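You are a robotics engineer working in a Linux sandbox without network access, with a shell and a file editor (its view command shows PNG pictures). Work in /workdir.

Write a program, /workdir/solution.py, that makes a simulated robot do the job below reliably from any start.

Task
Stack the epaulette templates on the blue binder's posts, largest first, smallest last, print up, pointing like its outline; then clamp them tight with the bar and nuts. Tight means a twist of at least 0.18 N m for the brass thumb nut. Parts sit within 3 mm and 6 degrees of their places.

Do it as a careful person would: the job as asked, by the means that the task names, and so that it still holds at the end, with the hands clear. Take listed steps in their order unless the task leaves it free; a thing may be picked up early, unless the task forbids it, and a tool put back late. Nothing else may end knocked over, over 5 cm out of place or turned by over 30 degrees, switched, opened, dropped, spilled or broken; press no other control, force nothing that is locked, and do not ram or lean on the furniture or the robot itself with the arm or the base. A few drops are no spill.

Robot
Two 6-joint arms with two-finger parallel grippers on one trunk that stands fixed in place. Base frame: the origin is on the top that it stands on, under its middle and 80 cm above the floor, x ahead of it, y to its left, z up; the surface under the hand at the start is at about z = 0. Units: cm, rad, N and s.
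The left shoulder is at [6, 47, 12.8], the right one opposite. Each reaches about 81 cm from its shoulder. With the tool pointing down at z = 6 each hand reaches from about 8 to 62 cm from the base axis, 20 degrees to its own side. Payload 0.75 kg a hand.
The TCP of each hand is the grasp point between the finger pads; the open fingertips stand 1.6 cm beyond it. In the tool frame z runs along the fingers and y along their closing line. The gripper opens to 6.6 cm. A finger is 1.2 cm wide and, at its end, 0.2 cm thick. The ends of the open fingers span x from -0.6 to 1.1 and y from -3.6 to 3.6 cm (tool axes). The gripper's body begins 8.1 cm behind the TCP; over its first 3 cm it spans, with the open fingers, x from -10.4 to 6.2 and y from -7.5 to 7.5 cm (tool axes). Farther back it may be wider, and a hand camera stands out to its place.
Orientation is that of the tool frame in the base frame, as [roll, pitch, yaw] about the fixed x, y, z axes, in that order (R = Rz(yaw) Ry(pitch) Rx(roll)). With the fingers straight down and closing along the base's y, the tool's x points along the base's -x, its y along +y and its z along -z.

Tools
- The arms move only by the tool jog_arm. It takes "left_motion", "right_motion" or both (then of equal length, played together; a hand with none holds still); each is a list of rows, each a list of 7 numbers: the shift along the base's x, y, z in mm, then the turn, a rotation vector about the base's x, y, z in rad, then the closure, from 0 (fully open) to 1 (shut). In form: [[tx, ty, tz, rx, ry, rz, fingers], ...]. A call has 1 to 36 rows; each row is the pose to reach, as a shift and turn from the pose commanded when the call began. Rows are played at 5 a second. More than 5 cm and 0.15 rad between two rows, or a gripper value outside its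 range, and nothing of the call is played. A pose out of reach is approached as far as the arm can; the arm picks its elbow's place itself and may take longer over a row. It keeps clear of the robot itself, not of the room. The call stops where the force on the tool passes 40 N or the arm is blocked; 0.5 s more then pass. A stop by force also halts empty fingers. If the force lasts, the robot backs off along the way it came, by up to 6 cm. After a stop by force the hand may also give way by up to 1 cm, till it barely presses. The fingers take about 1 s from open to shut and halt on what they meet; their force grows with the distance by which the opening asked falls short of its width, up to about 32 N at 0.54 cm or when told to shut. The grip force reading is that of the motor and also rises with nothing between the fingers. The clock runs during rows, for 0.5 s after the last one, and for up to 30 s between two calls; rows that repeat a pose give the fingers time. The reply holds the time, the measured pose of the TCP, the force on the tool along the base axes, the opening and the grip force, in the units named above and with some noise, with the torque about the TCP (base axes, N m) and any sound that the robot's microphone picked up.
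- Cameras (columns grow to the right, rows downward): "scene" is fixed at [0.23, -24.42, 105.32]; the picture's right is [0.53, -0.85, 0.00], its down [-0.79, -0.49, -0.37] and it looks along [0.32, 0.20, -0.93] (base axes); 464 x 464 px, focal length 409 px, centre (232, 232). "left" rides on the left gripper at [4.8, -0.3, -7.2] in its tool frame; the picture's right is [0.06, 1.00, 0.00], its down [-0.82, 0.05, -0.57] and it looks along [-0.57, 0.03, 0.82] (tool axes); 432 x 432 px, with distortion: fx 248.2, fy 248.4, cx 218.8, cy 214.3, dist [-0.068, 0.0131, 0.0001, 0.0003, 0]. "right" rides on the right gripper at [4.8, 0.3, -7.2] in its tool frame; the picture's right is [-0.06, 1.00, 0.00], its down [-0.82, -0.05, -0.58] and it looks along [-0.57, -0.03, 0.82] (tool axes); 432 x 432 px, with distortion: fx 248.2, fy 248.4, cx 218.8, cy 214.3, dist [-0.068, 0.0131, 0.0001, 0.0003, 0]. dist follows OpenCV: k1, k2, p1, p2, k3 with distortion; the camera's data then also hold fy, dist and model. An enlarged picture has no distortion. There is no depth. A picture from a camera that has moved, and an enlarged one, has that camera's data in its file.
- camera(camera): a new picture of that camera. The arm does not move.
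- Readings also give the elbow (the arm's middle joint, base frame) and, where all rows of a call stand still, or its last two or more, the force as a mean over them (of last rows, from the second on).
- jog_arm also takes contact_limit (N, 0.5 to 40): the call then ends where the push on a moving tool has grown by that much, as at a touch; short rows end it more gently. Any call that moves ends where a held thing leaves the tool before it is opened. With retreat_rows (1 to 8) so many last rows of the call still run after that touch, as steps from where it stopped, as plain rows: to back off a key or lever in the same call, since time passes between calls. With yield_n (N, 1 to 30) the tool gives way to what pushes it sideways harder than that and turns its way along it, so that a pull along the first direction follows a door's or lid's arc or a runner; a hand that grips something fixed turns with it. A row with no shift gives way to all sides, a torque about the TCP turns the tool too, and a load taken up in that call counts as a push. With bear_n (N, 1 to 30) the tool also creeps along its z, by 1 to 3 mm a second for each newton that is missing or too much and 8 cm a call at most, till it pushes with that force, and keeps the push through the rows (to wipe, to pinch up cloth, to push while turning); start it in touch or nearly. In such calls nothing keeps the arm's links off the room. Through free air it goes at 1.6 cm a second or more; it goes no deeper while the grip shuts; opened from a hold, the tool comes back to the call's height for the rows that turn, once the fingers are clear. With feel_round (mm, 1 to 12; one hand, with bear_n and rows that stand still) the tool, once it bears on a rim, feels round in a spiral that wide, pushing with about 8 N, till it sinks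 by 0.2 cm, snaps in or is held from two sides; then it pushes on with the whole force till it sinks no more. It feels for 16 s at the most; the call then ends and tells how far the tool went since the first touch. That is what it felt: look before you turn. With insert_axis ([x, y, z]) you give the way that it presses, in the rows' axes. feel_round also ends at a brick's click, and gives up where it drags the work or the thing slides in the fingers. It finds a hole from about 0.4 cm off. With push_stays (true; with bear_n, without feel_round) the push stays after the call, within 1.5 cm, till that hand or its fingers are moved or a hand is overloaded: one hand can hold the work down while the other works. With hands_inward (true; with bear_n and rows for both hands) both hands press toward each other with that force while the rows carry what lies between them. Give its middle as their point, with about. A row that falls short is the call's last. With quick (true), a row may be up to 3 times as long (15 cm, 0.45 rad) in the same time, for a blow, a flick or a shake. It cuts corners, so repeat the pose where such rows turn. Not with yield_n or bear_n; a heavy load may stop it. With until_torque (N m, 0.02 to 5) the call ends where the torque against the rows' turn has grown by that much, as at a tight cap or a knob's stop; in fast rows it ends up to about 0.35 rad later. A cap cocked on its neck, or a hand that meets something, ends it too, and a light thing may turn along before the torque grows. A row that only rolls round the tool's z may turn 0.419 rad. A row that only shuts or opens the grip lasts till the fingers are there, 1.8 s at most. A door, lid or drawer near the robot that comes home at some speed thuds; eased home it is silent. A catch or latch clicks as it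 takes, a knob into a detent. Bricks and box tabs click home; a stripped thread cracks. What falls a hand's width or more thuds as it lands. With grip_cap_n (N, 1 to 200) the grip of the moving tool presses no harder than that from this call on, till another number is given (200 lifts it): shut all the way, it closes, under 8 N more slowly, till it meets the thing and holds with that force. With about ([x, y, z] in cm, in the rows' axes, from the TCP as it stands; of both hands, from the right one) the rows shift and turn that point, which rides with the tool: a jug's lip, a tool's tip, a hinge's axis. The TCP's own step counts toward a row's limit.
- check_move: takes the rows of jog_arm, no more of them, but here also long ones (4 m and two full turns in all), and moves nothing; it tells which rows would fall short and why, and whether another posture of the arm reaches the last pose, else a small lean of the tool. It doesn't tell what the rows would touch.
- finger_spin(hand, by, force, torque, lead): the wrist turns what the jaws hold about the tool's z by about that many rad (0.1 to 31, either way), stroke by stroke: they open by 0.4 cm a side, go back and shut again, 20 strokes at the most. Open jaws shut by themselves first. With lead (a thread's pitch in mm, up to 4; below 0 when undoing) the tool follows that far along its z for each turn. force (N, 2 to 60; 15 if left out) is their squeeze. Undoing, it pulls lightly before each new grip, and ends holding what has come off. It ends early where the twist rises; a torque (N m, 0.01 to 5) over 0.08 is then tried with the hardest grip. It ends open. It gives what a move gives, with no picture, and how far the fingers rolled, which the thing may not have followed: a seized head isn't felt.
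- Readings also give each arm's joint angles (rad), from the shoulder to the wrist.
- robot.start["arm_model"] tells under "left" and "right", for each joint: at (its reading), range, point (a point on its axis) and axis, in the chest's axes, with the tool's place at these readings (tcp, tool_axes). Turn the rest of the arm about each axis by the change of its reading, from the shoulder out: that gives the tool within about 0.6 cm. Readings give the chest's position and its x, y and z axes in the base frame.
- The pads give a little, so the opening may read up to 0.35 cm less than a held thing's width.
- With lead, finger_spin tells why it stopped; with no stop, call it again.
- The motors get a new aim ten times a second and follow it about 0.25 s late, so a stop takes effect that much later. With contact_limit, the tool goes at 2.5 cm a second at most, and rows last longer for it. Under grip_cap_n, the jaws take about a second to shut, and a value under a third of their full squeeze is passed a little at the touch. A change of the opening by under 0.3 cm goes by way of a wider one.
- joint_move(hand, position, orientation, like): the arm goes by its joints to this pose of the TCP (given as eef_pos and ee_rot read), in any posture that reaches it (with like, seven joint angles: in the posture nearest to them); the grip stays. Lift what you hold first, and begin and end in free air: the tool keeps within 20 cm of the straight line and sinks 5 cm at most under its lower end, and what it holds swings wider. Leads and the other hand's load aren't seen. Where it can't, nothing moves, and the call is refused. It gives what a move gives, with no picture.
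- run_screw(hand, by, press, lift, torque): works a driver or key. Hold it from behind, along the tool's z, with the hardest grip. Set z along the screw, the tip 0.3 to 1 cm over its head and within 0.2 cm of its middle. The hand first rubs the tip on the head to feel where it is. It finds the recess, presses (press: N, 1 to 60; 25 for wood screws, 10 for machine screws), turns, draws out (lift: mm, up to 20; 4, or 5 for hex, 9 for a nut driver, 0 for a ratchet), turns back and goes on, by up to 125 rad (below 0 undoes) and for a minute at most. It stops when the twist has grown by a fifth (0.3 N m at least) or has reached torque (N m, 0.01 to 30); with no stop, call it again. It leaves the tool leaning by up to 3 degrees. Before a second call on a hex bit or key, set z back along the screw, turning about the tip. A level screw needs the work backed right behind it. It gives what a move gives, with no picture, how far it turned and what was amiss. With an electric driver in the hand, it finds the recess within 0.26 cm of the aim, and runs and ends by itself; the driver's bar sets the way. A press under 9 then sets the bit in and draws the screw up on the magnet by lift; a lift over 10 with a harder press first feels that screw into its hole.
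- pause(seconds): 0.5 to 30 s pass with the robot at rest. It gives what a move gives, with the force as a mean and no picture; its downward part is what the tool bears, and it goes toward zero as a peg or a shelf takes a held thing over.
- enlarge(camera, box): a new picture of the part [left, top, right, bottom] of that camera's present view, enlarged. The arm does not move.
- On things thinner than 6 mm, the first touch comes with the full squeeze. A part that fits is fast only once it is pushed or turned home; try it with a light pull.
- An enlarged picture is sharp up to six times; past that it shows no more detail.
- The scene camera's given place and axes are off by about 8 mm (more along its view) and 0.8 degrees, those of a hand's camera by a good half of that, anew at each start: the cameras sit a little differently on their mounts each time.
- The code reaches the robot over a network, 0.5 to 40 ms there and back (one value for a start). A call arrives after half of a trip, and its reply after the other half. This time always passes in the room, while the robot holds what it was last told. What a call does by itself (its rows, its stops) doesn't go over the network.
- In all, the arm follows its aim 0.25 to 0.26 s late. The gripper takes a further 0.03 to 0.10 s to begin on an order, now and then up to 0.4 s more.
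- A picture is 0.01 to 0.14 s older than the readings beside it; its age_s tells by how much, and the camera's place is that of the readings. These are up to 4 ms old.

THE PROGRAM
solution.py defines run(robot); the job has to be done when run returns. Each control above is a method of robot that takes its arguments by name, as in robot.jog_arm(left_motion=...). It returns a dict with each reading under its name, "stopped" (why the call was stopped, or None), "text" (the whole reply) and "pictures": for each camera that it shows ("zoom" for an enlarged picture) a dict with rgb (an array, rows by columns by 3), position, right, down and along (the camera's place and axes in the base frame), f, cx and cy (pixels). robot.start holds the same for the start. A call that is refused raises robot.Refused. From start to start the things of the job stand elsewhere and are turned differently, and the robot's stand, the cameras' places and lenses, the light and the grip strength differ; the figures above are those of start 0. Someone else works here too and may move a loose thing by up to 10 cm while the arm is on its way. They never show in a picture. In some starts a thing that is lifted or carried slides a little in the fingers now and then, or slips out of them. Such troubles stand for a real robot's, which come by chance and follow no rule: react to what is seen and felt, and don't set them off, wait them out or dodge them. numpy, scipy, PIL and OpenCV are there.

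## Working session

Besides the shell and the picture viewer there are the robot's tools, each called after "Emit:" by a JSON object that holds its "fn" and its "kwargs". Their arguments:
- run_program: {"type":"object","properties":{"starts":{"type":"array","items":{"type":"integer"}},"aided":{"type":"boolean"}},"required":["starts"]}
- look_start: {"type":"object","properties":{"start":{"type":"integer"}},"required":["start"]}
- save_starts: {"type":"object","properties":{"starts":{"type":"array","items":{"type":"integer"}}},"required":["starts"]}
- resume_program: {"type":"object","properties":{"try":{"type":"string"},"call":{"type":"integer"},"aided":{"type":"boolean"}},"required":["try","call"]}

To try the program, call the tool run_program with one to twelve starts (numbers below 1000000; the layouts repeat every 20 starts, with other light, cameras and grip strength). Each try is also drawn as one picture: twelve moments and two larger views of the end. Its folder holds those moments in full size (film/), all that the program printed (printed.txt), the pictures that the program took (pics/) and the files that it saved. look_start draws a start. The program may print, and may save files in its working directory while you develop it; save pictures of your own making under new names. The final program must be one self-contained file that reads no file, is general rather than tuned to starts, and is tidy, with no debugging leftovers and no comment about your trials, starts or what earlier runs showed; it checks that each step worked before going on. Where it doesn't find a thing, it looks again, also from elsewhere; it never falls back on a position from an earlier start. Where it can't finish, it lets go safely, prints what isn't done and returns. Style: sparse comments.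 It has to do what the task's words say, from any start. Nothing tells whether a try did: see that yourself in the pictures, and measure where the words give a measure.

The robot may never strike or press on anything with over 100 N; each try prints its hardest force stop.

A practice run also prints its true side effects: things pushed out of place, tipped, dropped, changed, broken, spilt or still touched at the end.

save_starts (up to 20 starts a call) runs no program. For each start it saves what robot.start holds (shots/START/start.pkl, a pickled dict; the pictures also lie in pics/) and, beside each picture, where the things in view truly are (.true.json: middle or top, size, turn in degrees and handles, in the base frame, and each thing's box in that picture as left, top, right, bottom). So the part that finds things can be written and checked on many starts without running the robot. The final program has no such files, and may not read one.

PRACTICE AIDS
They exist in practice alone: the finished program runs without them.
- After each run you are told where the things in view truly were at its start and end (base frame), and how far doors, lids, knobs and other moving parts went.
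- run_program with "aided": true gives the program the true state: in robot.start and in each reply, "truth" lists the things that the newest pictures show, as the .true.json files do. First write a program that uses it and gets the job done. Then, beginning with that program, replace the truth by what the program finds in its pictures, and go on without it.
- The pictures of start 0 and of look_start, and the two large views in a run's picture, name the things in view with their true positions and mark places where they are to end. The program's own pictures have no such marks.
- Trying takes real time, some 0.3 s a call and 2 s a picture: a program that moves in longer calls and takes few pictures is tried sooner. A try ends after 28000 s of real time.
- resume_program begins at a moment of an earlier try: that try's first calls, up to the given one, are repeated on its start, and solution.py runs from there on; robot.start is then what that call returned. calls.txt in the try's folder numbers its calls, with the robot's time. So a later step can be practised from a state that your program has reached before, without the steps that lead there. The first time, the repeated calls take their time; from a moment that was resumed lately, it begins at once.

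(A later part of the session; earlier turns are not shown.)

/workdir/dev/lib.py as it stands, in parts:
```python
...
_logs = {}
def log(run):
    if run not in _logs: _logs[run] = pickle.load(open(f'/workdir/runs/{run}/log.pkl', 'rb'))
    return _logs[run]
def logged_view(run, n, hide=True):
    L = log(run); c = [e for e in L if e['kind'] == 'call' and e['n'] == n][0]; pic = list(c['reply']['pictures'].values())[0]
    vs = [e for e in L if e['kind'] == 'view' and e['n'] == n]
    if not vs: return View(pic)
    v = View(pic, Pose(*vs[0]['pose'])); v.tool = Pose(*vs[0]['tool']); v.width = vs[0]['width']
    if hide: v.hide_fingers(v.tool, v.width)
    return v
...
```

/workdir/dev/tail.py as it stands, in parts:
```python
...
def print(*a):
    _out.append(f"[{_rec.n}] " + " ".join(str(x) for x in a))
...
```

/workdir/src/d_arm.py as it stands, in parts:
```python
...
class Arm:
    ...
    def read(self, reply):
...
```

```bash
cd /workdir && sed -n '/template L 177/,/\[150\]/p' runs/013_start0/out.txt | cut -c1-150; ls runs/013_start0 runs/013_start0/pics | head -40; cat dev/views.py dev/lib.py
```

```text
[118] == stack the template L 177.3
[121]   sight template L 1.00 1.00 [18.3  36.    2.01] [-90.2   0.2]
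[123]   sight template L 1.00 1.00 [18.27 36.02  1.98] [-90.1   0.1]
[124]     trim [-2.3 -0.2 36.4  0.3  1.  -0.1] [ 0.6 -1.1  0.1]
[125]     trim [-3.8 -3.2 35.4 -0.4  1.6 -0.4] [-0.1  0.1  1. ]
[126]     trim [-3.1 -3.1 37.  -0.6  1.5 -0.3] [-0.5 -0.2  1.3]
[127]     trim [-3.5 -3.8 36.4 -0.8  1.3 -0.2] [0.6 0.3 0.8]
[128]     trim [-1.9 -2.  37.4 -0.4  1.2 -0.5] [0.3 0.4 1.1]
[128]   at grasp [-1.9 -2.  37.4 -0.4  1.2 -0.5] [0.3 0.4 1.1]
[129]   width 0.0 4.247058823529411 23.4
[129] TROUBLE the fingers missed the template L
[135]   noted template L [18.05 35.99  2.16] -90 1 False
[141]   sight template L 1.00 1.00 [18.3  36.02  2.03] [-90.2   0.6]
[143]   sight template L 1.00 1.00 [18.29 35.99  1.97] [-90.1   0.1]
[144]     trim [-2.7 -1.2 36.7 -0.2  0.9 -0.8] [0.9 0.4 0.8]
[145]     trim [-2.8 -2.3 36.1 -0.6  1.5 -0.5] [0.9 0.1 0.3]
[146]     trim [-3.3 -3.9 35.7 -0.5  1.5 -0.9] [0.4 0.3 1.3]
[147]     trim [-4.  -4.4 36.9 -0.8  1.3 -0.9] [ 0.5 -1.2  1.7]
[148]     trim [-2.9 -2.4 36.2 -0.1  1.2 -0.9] [1.  0.5 1. ]
[148]   at grasp [-2.9 -2.4 36.2 -0.1  1.2 -0.9] [1.  0.5 1. ]
[149]   width 0.0 4.247058823529411 22.7
[149] TROUBLE the fingers missed the template L
[154]   noted template L [18.05 35.99  2.16] -90 1 False
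[160]   sight template L 1.00 1.00 [18.31 36.    2.04] [-90.1   0.3]
[162]   sight template L 1.00 1.00 [18.3  35.99  1.99] [-90.1   0.6]
[163]     trim [-2.6 -1.8 36.4 -0.1  1.1 -1. ] [0.3 0.6 1.7]
[164]     trim [-3.1 -3.7 35.9 -0.5  1.6 -1.1] [ 0.4 -0.1  1.7]
[165]     trim [-4.1 -3.1 36.9 -0.4  1.3 -1. ] [1.5 0.6 0.3]
[166]     trim [-5.2 -4.4 36.8 -0.8  1.3 -0.7] [ 0.4 -0.9  0.8]
[167]     trim [-3.7 -3.2 36.5 -0.7  1.4 -0.2] [-0.2 -0.7  0.8]
[167]   at grasp [-3.7 -3.2 36.5 -0.7  1.4 -0.2] [-0.2 -0.7  0.8]
[168]   width 0.0 4.247058823529411 24.7
[168] TROUBLE the fingers missed the template L
[173]   noted template L [18.05 35.99  2.16] -90 1 False
[179]   sight template L 1.00 1.00 [18.3  36.01  2.05] [-90.1   0.7]
[181]   sight template L 1.00 1.00 [18.31 36.    2.  ] [-90.2   0.4]
[182]     trim [-2.6 -2.5 35.4 -0.2  1.4 -1.1] [ 0.1 -1.   0.6]
[183]     trim [-2.9 -2.8 36.6 -0.3  1.4 -1.2] [0.3 1.3 0.7]
[184]     trim [-3.6 -2.4 36.2 -0.4  1.5 -0.7] [0.5 0.2 0.9]
[185]     trim [-3.5 -3.5 37.3 -0.6  1.6 -0.6] [0.6 0.  1.6]
[186]     trim [-3.5 -2.7 37.  -0.3  1.4 -1.3] [0.9 0.5 1.6]
[186]   at grasp [-3.5 -2.7 37.  -0.3  1.4 -1.3] [0.9 0.5 1.6]
[187]   width 0.0 4.247058823529411 22.2
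[187] TROUBLE the fingers missed the template L
[192]   noted template L [18.05 35.99  2.16] -90 1 False
[198]   sight template L 1.00 1.00 [18.32 36.    2.05] [-90.1   0.7]
[200]   sight template L 1.00 1.00 [18.27 35.96  2.01] [-90.2   0.6]
[201]     trim [-2.5 -1.7 36.7  0.1  0.8 -1.5] [2.3 0.5 1.3]
[202]     trim [-3.3 -4.3 36.8 -0.6  1.4 -0.9] [ 0.2 -0.9  1.1]
[203]     trim [-3.6 -2.4 36.8 -0.6  1.9 -0.4] [ 0.4 -0.4 -0.6]
[204]     trim [-3.3 -2.7 37.7 -0.4  1.4 -0.7] [0.9 0.4 1. ]
[205]     trim [-2.8 -2.8 37.4 -0.8  1.5 -0.6] [ 0.8 -0.4  1.4]
[205]   at grasp [-2.8 -2.8 37.4 -0.8  1.5 -0.6] [ 0.8 -0.4  1.4]
[206]   width 0.0 4.247058823529411 24.4
[206] TROUBLE the fingers missed the template L
[211]   noted template L [18.05 35.99  2.16] -90 1 False
[217]   sight template L 1.00 1.00 [18.29 36.04  2.03] [-90.2   0.5]
[219]   sight template L 1.00 1.00 [18.29 35.99  2.02] [-90.1   0.2]
[220]     trim [-1.6 -1.5 36.7 -0.1  1.  -1. ] [-0.1 -0.4  2. ]
[221]     trim [-2.9 -2.9 36.4 -0.6  1.3 -0.9] [-0.6  0.4  1.7]
[222]     trim [-3.8 -3.2 36.6 -0.7  1.3 -1.1] [ 0.5 -0.3  1. ]
[223]     trim [-3.1 -2.4 37.1 -0.5  1.1 -1.5] [0.5 0.8 1.4]
[224]     trim [-3.8 -2.5 37.5 -0.4  1.3 -1.4] [1.  0.4 1.1]
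[224]   at grasp [-3.8 -2.5 37.5 -0.4  1.3 -1.4] [1.  0.4 1.1]
[225]   width 0.0 4.247058823529411 25.3
[225] TROUBLE the fingers missed the template L
[230]   noted template L [18.05 35.99  2.16] -90 1 False
[234] Stopped: the template L is not on the posts. Not done: stack the template L, stack the template M, stack the template S, stack the clamp bar, pu
runs/013_start0:
calls.txt
film
film.png
log.pkl
out.txt
pics
printed.txt
solution.py

runs/013_start0/pics:
000_left.json
000_left.png
000_right.json
000_right.png
000_scene.json
000_scene.png
005_scene.json
005_scene.png
006_zoom.json
006_zoom.png
009_left.json
009_left.png
011_left.json
011_left.png
014_left.json
014_left.png
016_left.json
016_left.png
021_right.json
021_right.png
023_right.json
023_right.png
026_right.json
026_right.png
028_right.json
028_right.png
033_zoom.json
033_zoom.png
034_zoom.json
# python3 dev/views.py out RUN:N [RUN:N ...]  -> montage of logged pictures (call numbers as in out.txt)
import sys, pickle, cv2, numpy as np
cache = {}
def pic(run, n):
    if run not in cache: cache[run] = pickle.load(open(f'/workdir/runs/{run}/log.pkl', 'rb'))
    e = [e for e in cache[run] if e['kind'] == 'call' and e['n'] >= n and e['name'] in ('camera', 'enlarge')][0]
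    return list(e['reply']['pictures'].values())[0]
if __name__ == '__main__':
    ims = []; run = None
    for a in sys.argv[3:]:
        if ':' in a: run, a = a.split(':')
        im = cv2.resize(np.ascontiguousarray(pic(run, int(a))['rgb'][..., ::-1]), (432, 432)); cv2.putText(im, f'{run[4:]}:{a}', (4, 14), 0, .5, (0, 255, 0)); ims.append(im)
    c = int(sys.argv[2]); ims += [0 * ims[0]] * (-len(ims) % c)
    cv2.imwrite(sys.argv[1], np.vstack([np.hstack(ims[i:i + c]) for i in range(0, len(ims), c)]))
import glob, pickle, json, sys, time
for _f in sorted(glob.glob('/workdir/src/*.py')):
    exec(compile(open(_f).read(), _f, 'exec'))
np.set_printoptions(precision=2, suppress=True, linewidth=170)
def mm(d): return (d * np.repeat([10, 57.3], 3)).round(1)
def truth(s):
    return json.load(open(f'/workdir/shots/{s}/pics/000_scene.true.json'))['things']
_logs = {}
def log(run):
    if run not in _logs: _logs[run] = pickle.load(open(f'/workdir/runs/{run}/log.pkl', 'rb'))
    return _logs[run]
def logged_view(run, n, hide=True):
    L = log(run); c = [e for e in L if e['kind'] == 'call' and e['n'] == n][0]; pic = list(c['reply']['pictures'].values())[0]
    vs = [e for e in L if e['kind'] == 'view' and e['n'] == n]
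    if not vs: return View(pic)
    v = View(pic, Pose(*vs[0]['pose'])); v.tool = Pose(*vs[0]['tool']); v.width = vs[0]['width']
    if hide: v.hide_fingers(v.tool, v.width)
    return v
def face(view, pose, hx=7.5, hy=3.2, s=60):
    x, y = np.meshgrid(np.arange(-hx, hx, 1 / s), np.arange(hy, -hy, -1 / s))
    uv = view.project(pose(np.dstack([x, y, 0 * x]))).astype(np.float32)
    return cv2.remap(view.rgb, uv[..., 0], uv[..., 1], cv2.INTER_CUBIC).clip(0, 255).astype(np.uint8)[..., ::-1].copy()
def joint_history(run, side):
    class R: start = [e for e in log(run) if e['kind'] == 'start'][0]['reply']
    a = Arm(R, side); cmd = a.chain(a.q)[0]; qc = a.q.copy(); out = []
    for e in log(run):
        if e['kind'] == 'call' and side + '_motion' in e['args']:
            rows = np.array(e['args'][side + '_motion']); q0 = a.q.copy(); qc0 = qc.copy(); Q = []
            for r in rows:
                qc = a.solve(cmd.nudged(np.r_[r[:3] / 10, r[3:6]]), qc, a.chain); Q.append(qc)
            cmd = cmd.nudged(np.r_[r[:3] / 10, r[3:6]]); a.read(e['reply'])
            out.append(dict(n=e['n'], q0=q0, q=a.q.copy(), c0=qc0, c=qc.copy(), C=np.array(Q), J=a.chain(a.q)[1], f=a.force))
            if e['reply']['stopped']: cmd = a.chain(a.q)[0]; qc = a.q.copy()
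    return out
def scatter(x, y, title='', size=(260, 240), c=None):
    im = np.full((size[1], size[0], 3), 255, np.uint8); x = np.asarray(x, float); y = np.asarray(y, float)
    x0, x1, y0, y1 = x.min(), x.max() + 1e-9, y.min(), y.max() + 1e-9
    X = lambda v: int(8 + (v - x0) / (x1 - x0) * (size[0] - 16)); Y = lambda v: int(size[1] - 14 - (v - y0) / (y1 - y0) * (size[1] - 34))
    cv2.line(im, (X(0), 0), (X(0), size[1]), (200, 200, 200)); cv2.line(im, (0, Y(0)), (size[0], Y(0)), (200, 200, 200))
    for i, (a, b) in enumerate(zip(x, y)):
        t = 0 if c is None else (c[i] - min(c)) / (max(c) - min(c) + 1e-9); cv2.circle(im, (X(a), Y(b)), 2, (int(255 * (1 - t)), 0, int(255 * t)), -1)
    cv2.putText(im, f'{title} y {y0:.1f}..{y1:.1f}', (2, 12), 0, .42, (0, 0, 0)); cv2.putText(im, f'x {x0:.1f}..{x1:.1f}', (2, size[1] - 2), 0, .4, (0, 0, 0)); cv2.rectangle(im, (0, 0), size, (0, 0, 0)); return im
def overlay(view, items, zoom=2):
    im = cv2.resize(view.rgb.clip(0, 255).astype(np.uint8)[..., ::-1], None, fx=zoom, fy=zoom, interpolation=cv2.INTER_CUBIC)
    for (shape, pose), c in zip(items, [(0, 0, 255), (0, 200, 0), (255, 0, 0), (255, 0, 255)] * 9):
        for u, v in (view.project(pose(shape.points)) + .5) * zoom - .5: cv2.circle(im, (int(round(u)), int(round(v))), 1, c, -1)
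    return im
```

```bash
cd /workdir && cat > /tmp/a.py <<'E'
exec(open('/workdir/dev/lib.py').read())
for e in log('013_start0'):
    if e['kind']=='call' and 119<=e['n']<=126 and e['name']=='jog_arm':
        r=e['reply']; print(e['n'], np.array(e['args']['left_motion'])[-1], len(e['args']['left_motion']))
        print(r['text'][:900]); print()
print([e for e in log('013_start0') if e['kind']=='start'][0]['reply']['arm_model']['left'])
E
python3 /tmp/a.py
```

```text
Traceback (most recent call last):
  File "/tmp/a.py", line 4, in <module>
    r=e['reply']; print(e['n'], np.array(e['args']['left_motion'])[-1], len(e['args']['left_motion']))
                                         ~~~~~~~~~^^^^^^^^^^^^^^^
KeyError: 'left_motion'
```

```bash
cd /workdir && cat dev/tail.py; cat > /tmp/a.py <<'E'
exec(open('/workdir/dev/lib.py').read())
for e in log('013_start0'):
    if e['kind']=='call' and 119<=e['n']<=126 and e['name']=='jog_arm':
        r=e['reply']; k=[k for k in e['args'] if 'motion' in k][0]; print(e['n'], k, np.array(e['args'][k])[-1], len(e['args'][k]))
        print(r.get('text','')[:900], r[k[:-7]+'_joint angles'], r[k[:-7]+'_eef_pos']); print()
print([e for e in log('013_start0') if e['kind']=='start'][0]['reply']['arm_model']['left'])
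E
python3 /tmp/a.py
```

```text
# ---- development only
import pickle as _pk, traceback as _tb, builtins as _bi
np.set_printoptions(precision=2, suppress=True, linewidth=170)
_log = []
def mm(d): return (d * np.repeat([10, 57.3], 3)).round(1)
class _Rec:
    def __init__(s, r): s._r = r; s.start = r.start; s.Refused = r.Refused; s.n = 0
    def __getattr__(s, name):
        f = getattr(s._r, name)
        def g(**k):
            r = f(**k); s.n += 1
            _log.append(dict(kind='call', n=s.n, name=name, args=k, reply={a: b for a, b in r.items() if a != 'truth'}))
            return r
        return g
_rec = None
_out = []
def print(*a):
    _out.append(f"[{_rec.n}] " + " ".join(str(x) for x in a))
_look = Arm.look
def _look2(self):
    v = _look(self); _log.append(dict(kind='view', n=_rec.n, side=self.side, pose=(v.pose.p, v.pose.R), tool=(self.tool.p, self.tool.R), width=self.width)); return v
Arm.look = _look2
_run = run
def run(robot):
    global _rec
    _rec = _Rec(robot); _rec.now = robot.start
    if 'left' not in robot.start['pictures']:
        _rec.start = dict(robot.start, pictures={k: robot.camera(camera=k)['pictures'][k] for k in ('left', 'right', 'scene')})
    _log.append(dict(kind='start', reply=dict(_rec.start)))
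    try:
        _run(_rec)
    except Exception:
        print(_tb.format_exc()); _bi.print('EXC', _tb.format_exc()[-300:])
    finally:
        _pk.dump(_log, open('log.pkl', 'wb')); open('out.txt', 'w').write("\n".join(_out) + "\n")
119 right_motion [  -6.25 -584.35   73.07   -0.62   -0.02   -0.01    0.1 ] 20
t: 182.4
left_eef_pos: [28.32, 44.11, 19.92]
left_ee_rot: [-3.105, 0.0, -1.592]
left_force: [0.3, 0.6, -0.6]
left_torque: [-0.02, -0.04, 0.0]
left_width: 6.58
left_finger_force: 0.1
left_joint angles: [0.133, -0.464, 0.0, 2.115, -0.003, 1.454, 1.682]
left_elbow: [-2.1, 48.1, 42.32]
right_eef_pos: [28.17, -44.35, 19.89]
right_ee_rot: [3.1, 0.033, 1.541]
right_force: [-0.1, 0.3, -1.2]
right_torque: [0.03, 0.01, -0.03]
right_width: 5.97
right_finger_force: 0.1
right_joint angles: [0.155, -0.471, 0.0, 2.122, -0.04, 1.456, 1.759]
right_elbow: [-2.2, -48.31, 42.2]
right joints allow a turn about the tool's z of: [1.222, -4.712]
chest position: [-0.01, -0.01, 12.81]
chest axes: [[1.0, 0.0, 0.0], [0.0, 1.0, 0.0], [0.0, 0.0, 1.0]] [0.155, -0.471, 0.0, 2.122, -0.04, 1.456, 1.759] [28.17, -44.35, 19.89]

120 left_motion [-101.63  -74.9   -97.76   -0.16    0.03   -0.02    0.  ] 9
t: 184.8
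left_eef_pos: [18.4, 36.74, 10.42]
left_ee_rot: [-3.114, -0.159, -1.609]
left_force: [1.8, 0.3, 1.2]
left_mean force: [1.02, -0.57, 0.2]
left_torque: [0.01, 0.01, -0.05]
left_width: 6.58
left_finger_force: 0.0
left_joint angles: [0.536, -0.691, 0.0, 2.587, 0.138, 1.148, 2.019]
left_elbow: [-6.5, 54.39, 39.7]
right_eef_pos: [28.23, -44.45, 19.99]
right_ee_rot: [3.097, 0.038, 1.541]
right_force: [1.0, -0.4, 0.0]
right_mean force: [-0.23, -0.07, -1.12]
right_torque: [0.02, -0.01, 0.02]
right_width: 5.97
right_finger_force: 0.1
right_joint angles: [0.155, -0.471, 0.0, 2.119, -0.045, 1.457, 1.759]
right_elbow: [-2.2, -48.31, 42.2]
left joints allow a turn about the tool's z of: [5.061, -1.047]
chest position: [-0.01, -0.01, 12.81]
chest axes: [[1.0, 0.0, 0.0], [0.0, 1.0, 0.0], [0.0, 0.0, 1.0]] [0.536, -0.691, 0.0, 2.587, 0.138, 1.148, 2.019] [18.4, 36.74, 10.42]

122 left_motion [  0.37   2.02 -61.64   0.02   0.03  -0.     0.13] 5
t: 186.1
left_eef_pos: [18.36, 36.76, 7.17]
left_ee_rot: [-3.133, -0.148, -1.611]
left_force: [0.0, -1.1, 0.4]
left_torque: [0.06, 0.08, 0.06]
left_width: 5.77
left_finger_force: 0.1
left_joint angles: [0.534, -0.607, 0.0, 2.66, 0.15, 1.016, 1.99]
left_elbow: [-4.48, 53.18, 40.8]
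left hand out of reach, approached as far as the arm can: row 2 (row 2: the arm would meet the robot's body; short by 2.7 cm and 0.0 rad)
right_eef_pos: [28.24, -44.45, 20.01]
right_ee_rot: [3.097, 0.038, 1.541]
right_force: [-0.3, 0.2, -0.4]
right_torque: [0.02, -0.03, -0.03]
right_width: 5.97
right_finger_force: 0.0
right_joint angles: [0.155, -0.471, 0.0, 2.119, -0.045, 1.457, 1.759]
right_elbow: [-2.2, -48.31, 42.2]
left joints allow a turn about the tool's z of: [0.0, -1.047]
chest position: [-0.01, -0.01, 12.81]
chest axes: [[1.0, 0.0, 0.0], [0.0, 1.0, 0.0], [0.0, 0.0, 1.0]] [0.534, -0.607, 0.0, 2.66, 0.15, 1.016, 1.99] [18.36, 36.76, 7.17]

124 left_motion [-15.59   8.83 -30.33   0.02   0.04  -0.01   0.13] 6
t: 187.2
left_eef_pos: [18.23, 36.76, 7.12]
left_ee_rot: [3.141, -0.15, -1.611]
left_force: [0.6, -1.1, 0.1]
left_torque: [0.01, -0.04, 0.02]
left_width: 5.77
left_finger_force: 0.2
left_joint angles: [0.531, -0.607, 0.0, 2.663, 0.157, 1.019, 1.983]
left_elbow: [-4.6, 53.2, 40.8]
left hand out of reach, approached as far as the arm can: row 1 (row 1: the arm would meet the robot's body; short by 1.4 cm and 0.052 rad)
right_eef_pos: [28.25, -44.45, 20.03]
right_ee_rot: [3.097, 0.038, 1.541]
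right_force: [0.3, -0.2, -1.3]
right_torque: [0.02, 0.01, 0.01]
right_width: 5.97
right_finger_force: 0.1
right_joint angles: [0.155, -0.471, 0.0, 2.117, -0.045, 1.457, 1.759]
right_elbow: [-2.2, -48.31, 42.2]
left joints allow a turn about the tool's z of: [0.0, -1.047]
chest position: [-0.01, -0.01, 12.81]
chest axes: [[1.0, 0.0, 0.0], [0.0, 1.0, 0.0], [0.0, 0.0, 1.0]] [0.531, -0.607, 0.0, 2.663, 0.157, 1.019, 1.983] [18.23, 36.76, 7.12]

125 left_motion [-1.52 -3.11  0.4  -0.01  0.   -0.01  0.13] 6
t: 188.9
left_eef_pos: [18.08, 36.46, 7.02]
left_ee_rot: [3.132, -0.162, -1.615]
left_force: [-0.1, 0.1, 1.0]
left_mean force: [0.14, -0.01, 0.43]
left_torque: [0.0, 0.0, 0.0]
left_width: 5.77
left_finger_force: 0.0
left_joint angles: [0.532, -0.6, 0.0, 2.663, 0.175, 1.016, 1.97]
left_elbow: [-4.41, 53.1, 40.92]
right_eef_pos: [28.27, -44.45, 20.05]
right_ee_rot: [3.094, 0.038, 1.541]
right_force: [0.6, -0.6, -1.5]
right_mean force: [-0.18, 0.03, -0.71]
right_torque: [0.02, -0.03, 0.02]
right_width: 5.97
right_finger_force: 0.0
right_joint angles: [0.155, -0.471, 0.0, 2.117, -0.045, 1.457, 1.759]
right_elbow: [-2.2, -48.31, 42.2]
left joints allow a turn about the tool's z of: [0.0, -1.047]
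chest position: [-0.01, -0.01, 12.81]
chest axes: [[1.0, 0.0, 0.0], [0.0, 1.0, 0.0], [0.0, 0.0, 1.0]] [0.532, -0.6, 0.0, 2.663, 0.175, 1.016, 1.97] [18.08, 36.46, 7.02]

126 left_motion [ 0.25  0.95 -3.69 -0.    0.    0.01  0.13] 6
t: 190.6
left_eef_pos: [18.15, 36.47, 6.78]
left_ee_rot: [3.133, -0.166, -1.613]
left_force: [-0.5, -0.2, 1.3]
left_mean force: [-0.18, -0.67, 1.09]
left_torque: [-0.02, 0.02, 0.04]
left_width: 5.77
left_finger_force: 0.1
left_joint angles: [0.525, -0.593, 0.0, 2.67, 0.18, 1.002, 1.962]
left_elbow: [-4.28, 52.99, 41.0]
right_eef_pos: [28.28, -44.44, 20.08]
right_ee_rot: [3.094, 0.038, 1.541]
right_force: [-0.2, 0.4, -1.1]
right_mean force: [-0.37, -0.29, -1.0]
right_torque: [-0.01, -0.05, 0.01]
right_width: 5.97
right_finger_force: 0.1
right_joint angles: [0.155, -0.471, 0.0, 2.115, -0.045, 1.457, 1.759]
right_elbow: [-2.2, -48.31, 42.2]
left joints allow a turn about the tool's z of: [0.0, -1.047]
chest position: [-0.01, -0.01, 12.81]
chest axes: [[1.0, 0.0, 0.0], [0.0, 1.0, 0.0], [0.0, 0.0, 1.0]] [0.525, -0.593, 0.0, 2.67, 0.18, 1.002, 1.962] [18.15, 36.47, 6.78]

{'at': [0.62465, -0.23789, 0.0, 1.53449, -0.00017, 1.86384, 0.62169], 'range': [[-3.05433, 3.05433], [-1.81514, 1.22173], [0.0, 0.0], [0.03491, 3.10669], [-3.05433, 3.05433], [-1.8326, 2.19911], [-3.05433, 3.05433]], 'point': [[6.0, 47.0, -4.8], [6.0, 47.0, 0.0], [6.0, 47.0, 0.0], [4.96, 47.75, 30.56], [20.58, 36.49, 35.98], [28.39, 30.86, 38.68], [28.23, 30.98, 28.21]], 'axis': [[0.0, 0.0, -1.0], [0.5848, 0.8112, 0.0], [0.0, 0.0, 0.0], [0.5848, 0.8112, 0.0], [-0.7809, 0.5629, -0.2707], [0.5847, 0.8112, 0.0002], [0.0153, -0.0113, 0.9998]], 'slides': [False, False, False, False, False, False, False], 'tcp': [28.09, 31.09, 18.71], 'tool_axes': [[-0.9999, 0.0019, 0.0145], [0.0021, 0.9999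, 0.0113], [-0.0145, 0.0113, -0.9998]]}
```

```bash
cd /workdir && cat > /tmp/a.py <<'E'
exec(open('/workdir/dev/lib.py').read())
import os
for run in sorted(os.listdir('runs')):
    if not os.path.exists(f'runs/{run}/log.pkl'): continue
    seen=0
    for e in log(run):
        if e['kind']=='call':
            t=e['reply'].get('text','')
            for l in t.split('\n'):
                if 'out of reach' in l or 'sound' in l or 'heard' in l:
                    seen+=1
                    if seen<5: print(run,e['n'],l[:200].replace('hand out of reach, approached as far as the arm can',''), e['reply'][l.split()[0]+'_eef_pos'] if 'reach' in l else '', e['reply'][l.split()[0]+'_ee_rot'] if 'reach' in l else '')
    _logs.clear()
for e in log('013_start2'):
    if e['kind']=='call' and 91<=e['n']<=113 and e['name']=='jog_arm':
        r=e['reply']; k=[k for k in e['args'] if 'motion' in k][0]; s=k[:-7]; print(e['n'], np.array(e['args'][k])[-1], len(e['args'][k]), np.array(r[s+'_joint angles']), r[s+'_eef_pos'], r[s+'_force'], r['stopped'])
print([k for k in r])
E
python3 /tmp/a.py
```

```text
013_start0 122 left : row 2 (row 2: the arm would meet the robot's body; short by 2.7 cm and 0.0 rad) [18.36, 36.76, 7.17] [-3.133, -0.148, -1.611]
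013_start0 124 left : row 1 (row 1: the arm would meet the robot's body; short by 1.4 cm and 0.052 rad) [18.23, 36.76, 7.12] [3.141, -0.15, -1.611]
013_start2 84 right : row 1 (row 1: the arm can't take that pose from this posture; short by 0.0 cm and 0.07 rad) [34.77, 8.4, 6.36] [-3.115, -0.519, 1.536]
013_start3 155 left : row 2 (row 2: the arm would meet the robot's body; short by 2.1 cm and 0.0 rad) [17.97, 36.62, 6.61] [3.066, -0.197, -1.501]
013_start3 157 left : row 1 (row 1: the arm would meet the robot's body; short by 1.0 cm and 0.035 rad) [17.86, 36.67, 6.49] [3.063, -0.197, -1.499]
013_start3 158 left : row 3 (row 3: the arm would meet the robot's body; short by 0.7 cm and 0.0 rad) [17.23, 36.55, 6.91] [3.038, -0.208, -1.518]
013_start3 159 left : row 4 (row 4: the arm would meet the robot's body; short by 0.4 cm and 0.0 rad) [17.06, 36.53, 7.03] [3.031, -0.208, -1.525]
91 [  3.33  -0.58 -64.48  -0.     0.02   0.     0.08] 5 [0.62 0.37 0.   1.79 0.6  0.76 1.84] [39.54, -13.19, 4.17] [0.1, -0.5, -0.3] None
93 [ 1.28 -0.83 -6.35 -0.   -0.01 -0.01  0.08] 4 [0.62 0.38 0.   1.8  0.62 0.73 1.82] [39.69, -13.26, 3.57] [1.0, 0.5, 0.6] None
94 [ 2.82  2.09  2.81  0.03 -0.    0.    0.08] 4 [0.62 0.38 0.   1.8  0.66 0.73 1.78] [39.88, -13.01, 3.84] [-0.6, 0.7, -0.3] None
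95 [-0.96  3.31 -1.92 -0.02 -0.01  0.01  0.08] 4 [0.62 0.39 0.   1.8  0.62 0.73 1.81] [39.7, -13.23, 3.32] [-1.4, -2.0, -0.2] None
96 [ 0.18  1.1  -1.21  0.01 -0.01 -0.    0.08] 4 [0.62 0.39 0.   1.8  0.63 0.71 1.8 ] [39.93, -13.06, 3.38] [-0.1, 0.0, 0.6] None
97 [ 2.17 -3.51  0.53  0.01  0.01 -0.    0.08] 4 [0.62 0.39 0.   1.8  0.65 0.72 1.78] [39.99, -13.06, 3.53] [0.5, -0.6, 1.4] None
98 [ 0.  0.  0.  0.  0. -0.  1.] 2 [0.62 0.39 0.   1.8  0.65 0.72 1.78] [40.04, -13.06, 3.52] [-1.8, -0.3, 2.8] None
99 [-4.34  5.65 86.24  0.04 -0.03  0.02  1.  ] 4 [0.62 0.27 0.   1.73 0.57 0.88 1.9 ] [39.66, -12.89, 10.76] [-0.7, -0.2, -0.7] None
100 [-55.46 216.94 -16.16  -0.02   0.02  -0.     1.  ] 8 [1.02 0.7  0.   1.03 0.32 0.97 2.49] [34.07, 8.83, 9.76] [-3.2, -3.6, 0.6] None
101 [  9.    -4.82 -25.47  -0.01   0.03  -0.     1.  ] 5 [1.01 0.74 0.   1.01 0.35 0.96 2.48] [34.55, 9.08, 8.58] [-4.2, -5.3, 7.8] None
103 [ 3.1  -2.19 -9.83 -0.01 -0.01 -0.03  1.  ] 4 [1.01 0.75 0.   1.04 0.34 0.92 2.49] [34.83, 8.91, 6.94] [-1.9, 2.8, 1.4] None
104 [-0.34  1.04 13.84  0.04 -0.03  0.01  1.  ] 4 [1.01 0.74 0.   1.07 0.35 0.88 2.47] [34.86, 8.87, 6.82] [1.1, 4.1, 0.1] None
105 [ 0.1   0.6  13.51  0.04 -0.02 -0.    1.  ] 4 [1.01 0.71 0.   1.1  0.36 0.85 2.45] [34.84, 8.85, 7.65] [0.9, 4.4, -1.3] None
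106 [ 0.99 -0.06  3.29 -0.   -0.   -0.01  1.  ] 4 [1.01 0.71 0.   1.11 0.36 0.85 2.45] [34.83, 8.84, 7.69] [0.5, 3.7, -1.5] None
107 [ 1.19 -0.39 -7.2   0.   -0.   -0.01  1.  ] 4 [1.01 0.71 0.   1.12 0.36 0.83 2.45] [34.84, 8.9, 7.57] [-0.8, 3.2, -0.9] None
108 [ 0.35  0.95 -7.08  0.01 -0.01  0.    1.  ] 4 [1.01 0.7  0.   1.14 0.38 0.79 2.44] [34.87, 8.94, 7.09] [0.4, 1.6, 0.8] None
110 [ -3.53  -1.91 -30.3   -0.01   0.01   0.     1.  ] 3 [1.01 0.69 0.   1.19 0.41 0.73 2.4 ] [34.93, 8.89, 6.66] [-3.5, -8.3, 12.9] None
111 [ -0.52   2.47 -17.67  -0.01   0.    -0.01   1.  ] 4 [1.01 0.7  0.   1.19 0.41 0.72 2.4 ] [35.02, 9.07, 6.5] [-8.7, -17.5, 19.7] None
112 [ 0.    0.    0.    0.    0.   -0.    0.09] 2 [1.01 0.74 0.   1.19 0.4  0.71 2.41] [35.13, 8.74, 3.91] [-0.3, -0.7, 4.4] None
113 [-0.8  -0.25 56.92 -0.    0.   -0.    0.09] 8 [1.01 0.71 0.   1.12 0.34 0.84 2.49] [34.97, 8.37, 7.14] [0.2, -0.9, -1.9] None
['stopped', 'text', 't', 'left_eef_pos', 'left_ee_rot', 'left_force', 'left_mean force', 'left_torque', 'left_width', 'left_finger_force', 'left_joint angles', 'left_elbow', 'right_eef_pos', 'right_ee_rot', 'right_force', 'right_mean force', 'right_torque', 'right_width', 'right_finger_force', 'right_joint angles', 'right_elbow', "right joints allow a turn about the tool's z of", 'chest position', 'chest axes', 'pictures']
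```

```bash
cd /workdir; cat > /tmp/a.py <<'E'
exec(open('/workdir/dev/lib.py').read())
ims=[]
for run,ns in (('013_start2',(9,11,141)),('013_start14',(9,11,252))):
    for n in ns:
        L=log(run); e=[e for e in L if e['kind']=='view' and e['n']>=n-1][0]
        v=logged_view(run,e['n'],False)
        b={'013_start2':(34.3,8.9),'013_start14':None}[run]
        im=v.rgb.clip(0,255).astype(np.uint8)[...,::-1]
        ims.append(cv2.resize(im[110:330,110:330],None,fx=2.5,fy=2.5,interpolation=cv2.INTER_CUBIC))
cv2.imwrite('/tmp/v.png',np.vstack([np.hstack(ims[:3]),np.hstack(ims[3:])]))
E
python3 /tmp/a.py
```

```text
(no output)
```

View /tmp/v.png

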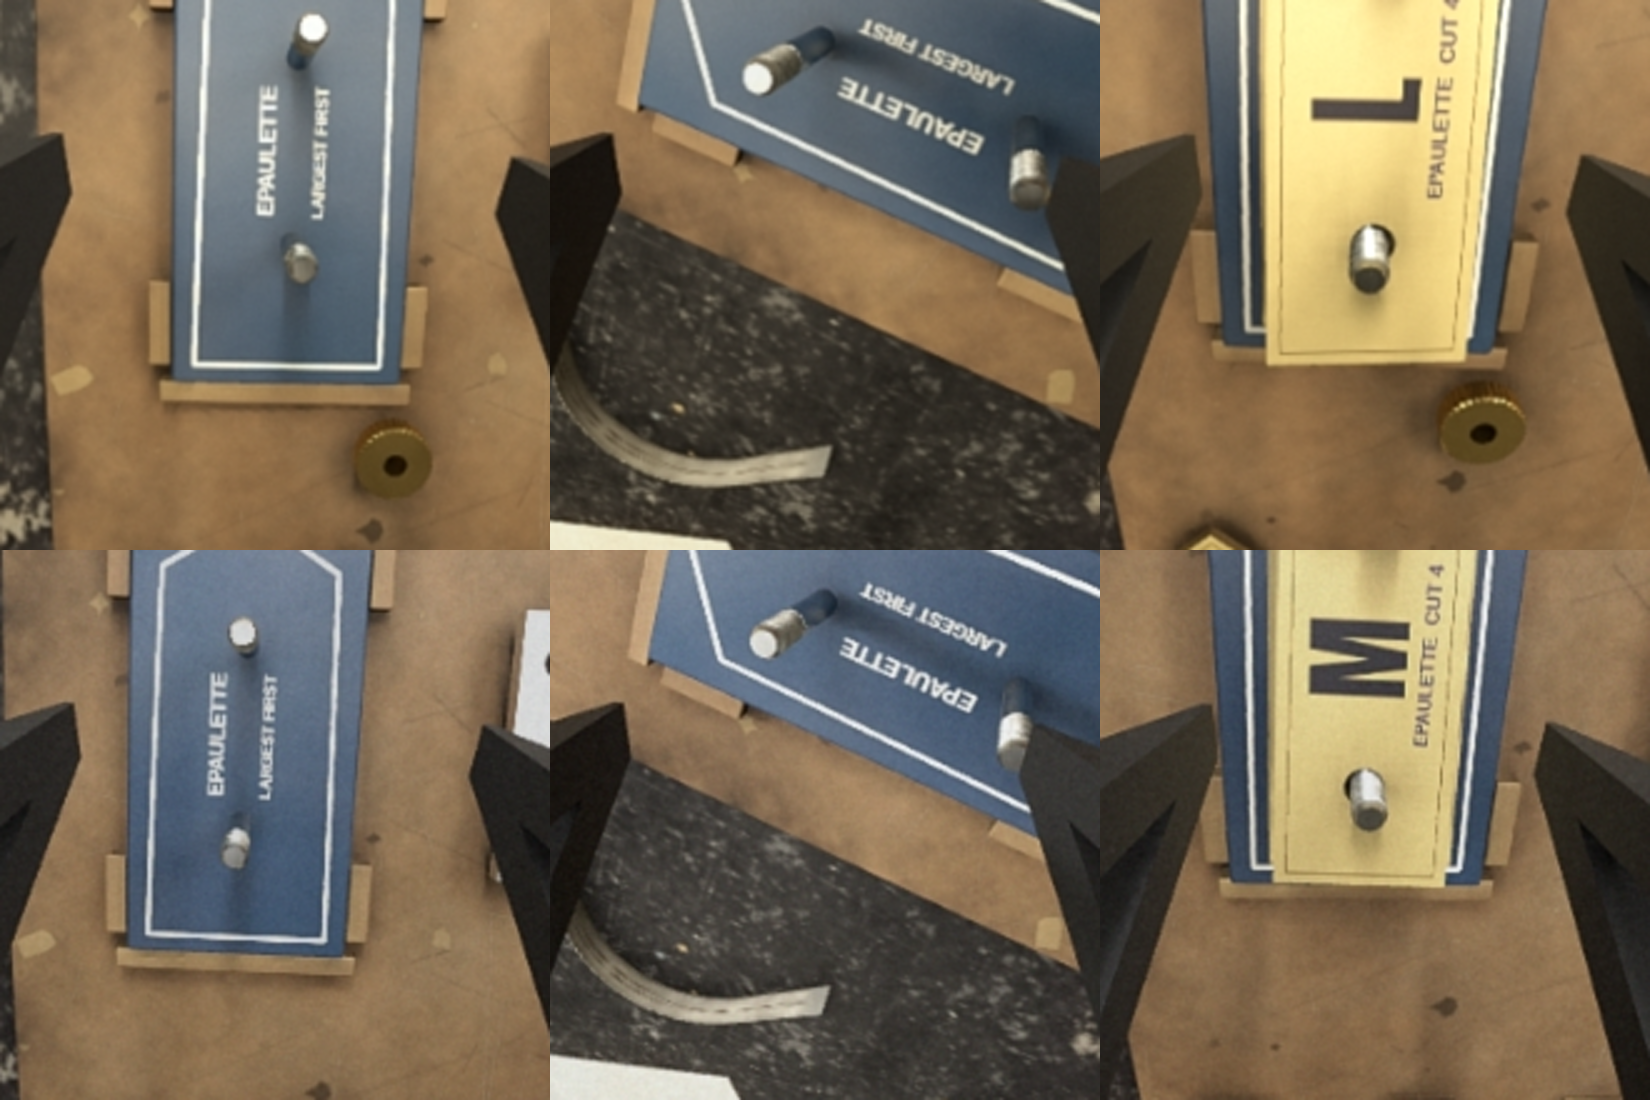

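```bash
cd /workdir && sed -n '/^\[10[6-9]\]/,/^\[14[1-2]\]/p' runs/013_start14/out.txt | cut -c1-150 | head -50; python3 dev/views.py /tmp/v.png 4 013_start14:111 114 117 120 124 133 140 193; cat > /tmp/a.py <<'E'
exec(open('/workdir/dev/lib.py').read())
for e in log('013_start2'):
    if e['kind']=='call' and 78<=e['n']<=89 and e['name']=='jog_arm':
        r=e['reply']; k=[k for k in e['args'] if 'motion' in k][0]; s=k[:-7]; print(e['n'], np.array(e['args'][k])[0], np.array(e['args'][k])[-1], len(e['args'][k]), np.array(r[s+'_joint angles']), r[s+'_eef_pos'], r[s+'_force'], r['stopped'], r[s+'_width'])
E
python3 /tmp/a.py
```

```text
[106]   held 0.99 0.99 [ 0. -0. -0. -0.  0.  0.]
[106]   holes [-2.99 -0.01 -0.97  3.01  0.01 -0.94]
[107]   down 1.2 [-0.4  0.7  3.2  0.4 -0.1  0.3] [-0.5 -3.5  4.7]
[108]   down 2.4 [ 0.3  2.  14.6  1.6 -0.2  0.4] [ -3.4 -11.3  14. ]
[111]   binder right 0.95 0.62 [  0.   20.9 -18.1   2.8   0.3   0.8]
[111]   placed 0.43 1.00 [-2.7 -1.5 -1.3 -0.3  0.2  1.1]
[111]   noted template XL [34.61 14.3   5.44] -89 0 True
[115]   sight template XL 0.73 1.00 [34.59 14.22  5.97] [-89.7   2.8]
[117]   sight template S 0.67 1.00 [34.62 14.8   6.21] [-89.3   2.5]
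[117] TROUBLE the template XL is not where it was
[120]   binder left 0.39 0.73 [  1.  -15.1  -3.5  -1.3   0.4   0.6]
[120]   placed 0.29 1.00 [-0.8 -0.5 -3.3  0.1  0.2  1. ]
[120]   noted template XL [34.6  14.3   5.42] -89 1 True
[122]   sight template XL 0.81 1.00 [34.62 14.33  5.5 ] [-89.5   0.2]
[124]   sight template XL 0.87 0.96 [34.61 14.29  5.47] [-89.4   0.1]
[125]     trim [-0.5 -0.  -0.7  0.3  0.9 -0.1] [ 0.2 -0.2  1.5]
[126]     trim [ 0.6 -0.7  1.4  0.2  0.7 -0.2] [-0.2 -0.7  1.6]
[127]     trim [-1.1  0.9 -0.8  0.7  1.3 -0.2] [-1.   0.3  0.3]
[128]     trim [ 0.  -0.  -0.6  0.4  0.9 -0.2] [ 0.3 -0.3  0.6]
[128]   at grasp [ 0.  -0.  -0.6  0.4  0.9 -0.2] [ 0.3 -0.3  0.6]
[129]   width 4.48 4.550000000000001 32.0
[133]   held 1.00 0.93 [-0.3 -0.   0.2 -0.1 -0.4  0.1]
[134]     trim [ 0.2  1.  -2.2  0.1  0.7  0.1] [0.2 0.2 0.7]
[135]     trim [-1.   0.3 -1.  -0.   0.9  0. ] [ 1.4 -0.6 -1.1]
[136]     trim [ 0.7 -0.6  1.1 -0.6  0.4  0.2] [ 1.9 -2.1 -0.7]
[137]   gap 0.0 [-0.8  0.7 -0.1 -0.7  0.1  0.1] [ 1.7 -1.2  1.1]
[138]   gap -0.45 [-0.3  0.3  4.5 -1.3 -0.6 -0. ] [ 0.6 -0.2  5.4]
[139]   gap -0.9 [ 0.1 -0.5  8.8 -1.6 -1.  -0.3] [-3.   4.6 16.5]
[140]   held 1.00 0.93 [ 0.  -0.  -0.1  0.   0.9 -0. ]
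[140]   holes [-2.94  0.03 -0.07  3.06  0.    0.  ]
[143]   held 1.00 0.93 [-0.  0. -0.  0.  0. -0.]
[144]     trim [-0.1 -0.7  0.   0.6  0.7  0. ] [-1.3  0.8 -1.1]
[145]   gap 0.0 [ 0.  -0.4  0.8  0.9  1.   0.1] [-2.1  1.   0.1]
[146]   gap -0.45 [ 1.4 -0.3  3.9  1.2  1.1 -0.1] [-2.   2.2  4.8]
[147]   gap -0.9 [ 2.2 -1.3  8.1  1.3  1.1 -0.5] [-4.7  5.2 17. ]
[148]   held 1.00 0.91 [-0.1 -0.   0.3  0.  -1.7  0. ]
[148]   holes [-2.88  0.24 -0.08  3.12  0.18 -0.04]
[151]   held 1.00 0.91 [ 0.  0. -0.  0.  0.  0.]
[152]     trim [ 0.4  0.8  1.6 -0.4 -1.2 -0.2] [ 2.  -0.8  0.3]
[153]     trim [-0.2  0.4  0.5 -0.8 -1.1  0.3] [ 1.8 -1.1  0.2]
[154]   gap 0.0 [-0.5 -0.5  0.  -1.5 -1.4  0.5] [ 1.3 -1.   1.3]
[155]   gap -0.45 [-0.6 -0.6  4.3 -1.4 -1.7  0.2] [-1.4 -0.1  9.3]
[156]   gap -0.9 [-0.2 -1.2  8.6 -1.4 -2.  -0. ] [-5.6  4.3 19.5]
[157]   held 1.00 0.92 [-0.  -0.  -0.  -0.1  0.5  0. ]
[157]   holes [-3.03 -0.   -0.08  2.97 -0.    0.01]
[160]   held 1.00 0.92 [-0.  0.  0. -0.  0.  0.]
[161]     trim [ 0.8 -0.4  0.8  0.1  0.4  0. ] [-1.2  1.7  0. ]
[162]     trim [-0.2  0.3  0.2  0.4  0.5 -0.4] [-1.8  1.3 -0.5]
[163]   gap 0.0 [ 0.4  0.1  0.4  0.7  0.7 -0.4] [-2.3  0.3 -1.2]
[164]   gap -0.45 [ 1.  -0.3  3.9  0.7  0.7 -0.4] [-2.4  2.1  6.6]
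78 [ 0.72  0.32 -2.08  0.   -0.   -0.    1.  ] [ 1.2   0.53 -3.47  0.01 -0.   -0.01  1.  ] 4 [1.01 0.75 0.   0.99 0.32 1.   2.49] [34.75, 8.41, 8.06] [-0.3, 1.0, 0.7] None 4.76
79 [-0.95  0.25 -3.1   0.    0.    0.    1.  ] [-1.58  0.42 -5.16  0.01  0.01  0.    1.  ] 4 [1.01 0.75 0.   1.01 0.33 0.99 2.48] [34.64, 8.4, 7.67] [0.6, 0.4, 0.6] None 4.76
81 [-0.76  0.67 -9.91 -0.01  0.01  0.    1.  ] [ -0.64   0.66 -15.05  -0.01   0.01   0.     1.  ] 3 [1.01 0.76 0.   1.02 0.34 0.97 2.48] [34.65, 8.41, 6.59] [-0.6, -2.0, 4.2] None 4.76
82 [-0.07 -0.34 -8.34 -0.    0.   -0.    1.  ] [ -3.06   1.13 -13.2   -0.    -0.     0.     1.  ] 3 [1.   0.75 0.   1.04 0.35 0.94 2.46] [34.75, 8.45, 6.54] [-3.1, -8.3, 13.7] None 4.76
83 [-0.19 -0.24 -4.86 -0.   -0.    0.    1.  ] [ -0.76  -0.94 -19.45  -0.01  -0.     0.     1.  ] 5 [1.   0.75 0.   1.06 0.36 0.91 2.44] [34.84, 8.53, 6.34] [-6.3, -16.5, 24.6] None 4.76
84 [ 0.    0.    0.   -0.    0.   -0.    0.05] [ 0.    0.    0.   -0.    0.   -0.    0.05] 2 [1.   0.75 0.   1.06 0.35 0.92 2.44] [34.77, 8.4, 6.36] [-1.1, -1.9, -0.7] None 6.26
85 [ 1.41  2.57 30.14  0.02 -0.01  0.    0.05] [ 0.01  3.11 65.41 -0.   -0.    0.    0.05] 7 [1.01 0.73 0.   1.05 0.34 0.95 2.47] [34.26, 8.19, 7.21] [-0.7, -0.6, -0.8] None 6.26
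87 [-1.1  -5.17 -3.02 -0.01  0.01 -0.02  0.  ] [-1.32 -5.95 16.34 -0.01  0.   -0.02  0.  ] 2 [1.01 0.7  0.   1.05 0.32 0.99 2.51] [34.09, 7.75, 8.81] [0.6, -0.2, -1.2] None 6.56
88 [  7.14 -32.48 -25.01  -0.02   0.01  -0.01   0.  ] [  55.18 -216.96   -3.53   -0.02    0.     -0.      0.  ] 8 [0.62 0.28 0.   1.71 0.52 0.92 1.97] [39.58, -13.46, 10.33] [1.5, 0.7, -0.2] None 6.56
89 [-1.41  1.65 -2.79 -0.01 -0.01  0.    0.  ] [-2.36  2.75 -4.64 -0.01 -0.02  0.    0.  ] 5 [0.63 0.28 0.   1.73 0.51 0.9  1.97] [39.45, -13.37, 9.93] [1.8, 1.1, 0.4] None 6.56
```

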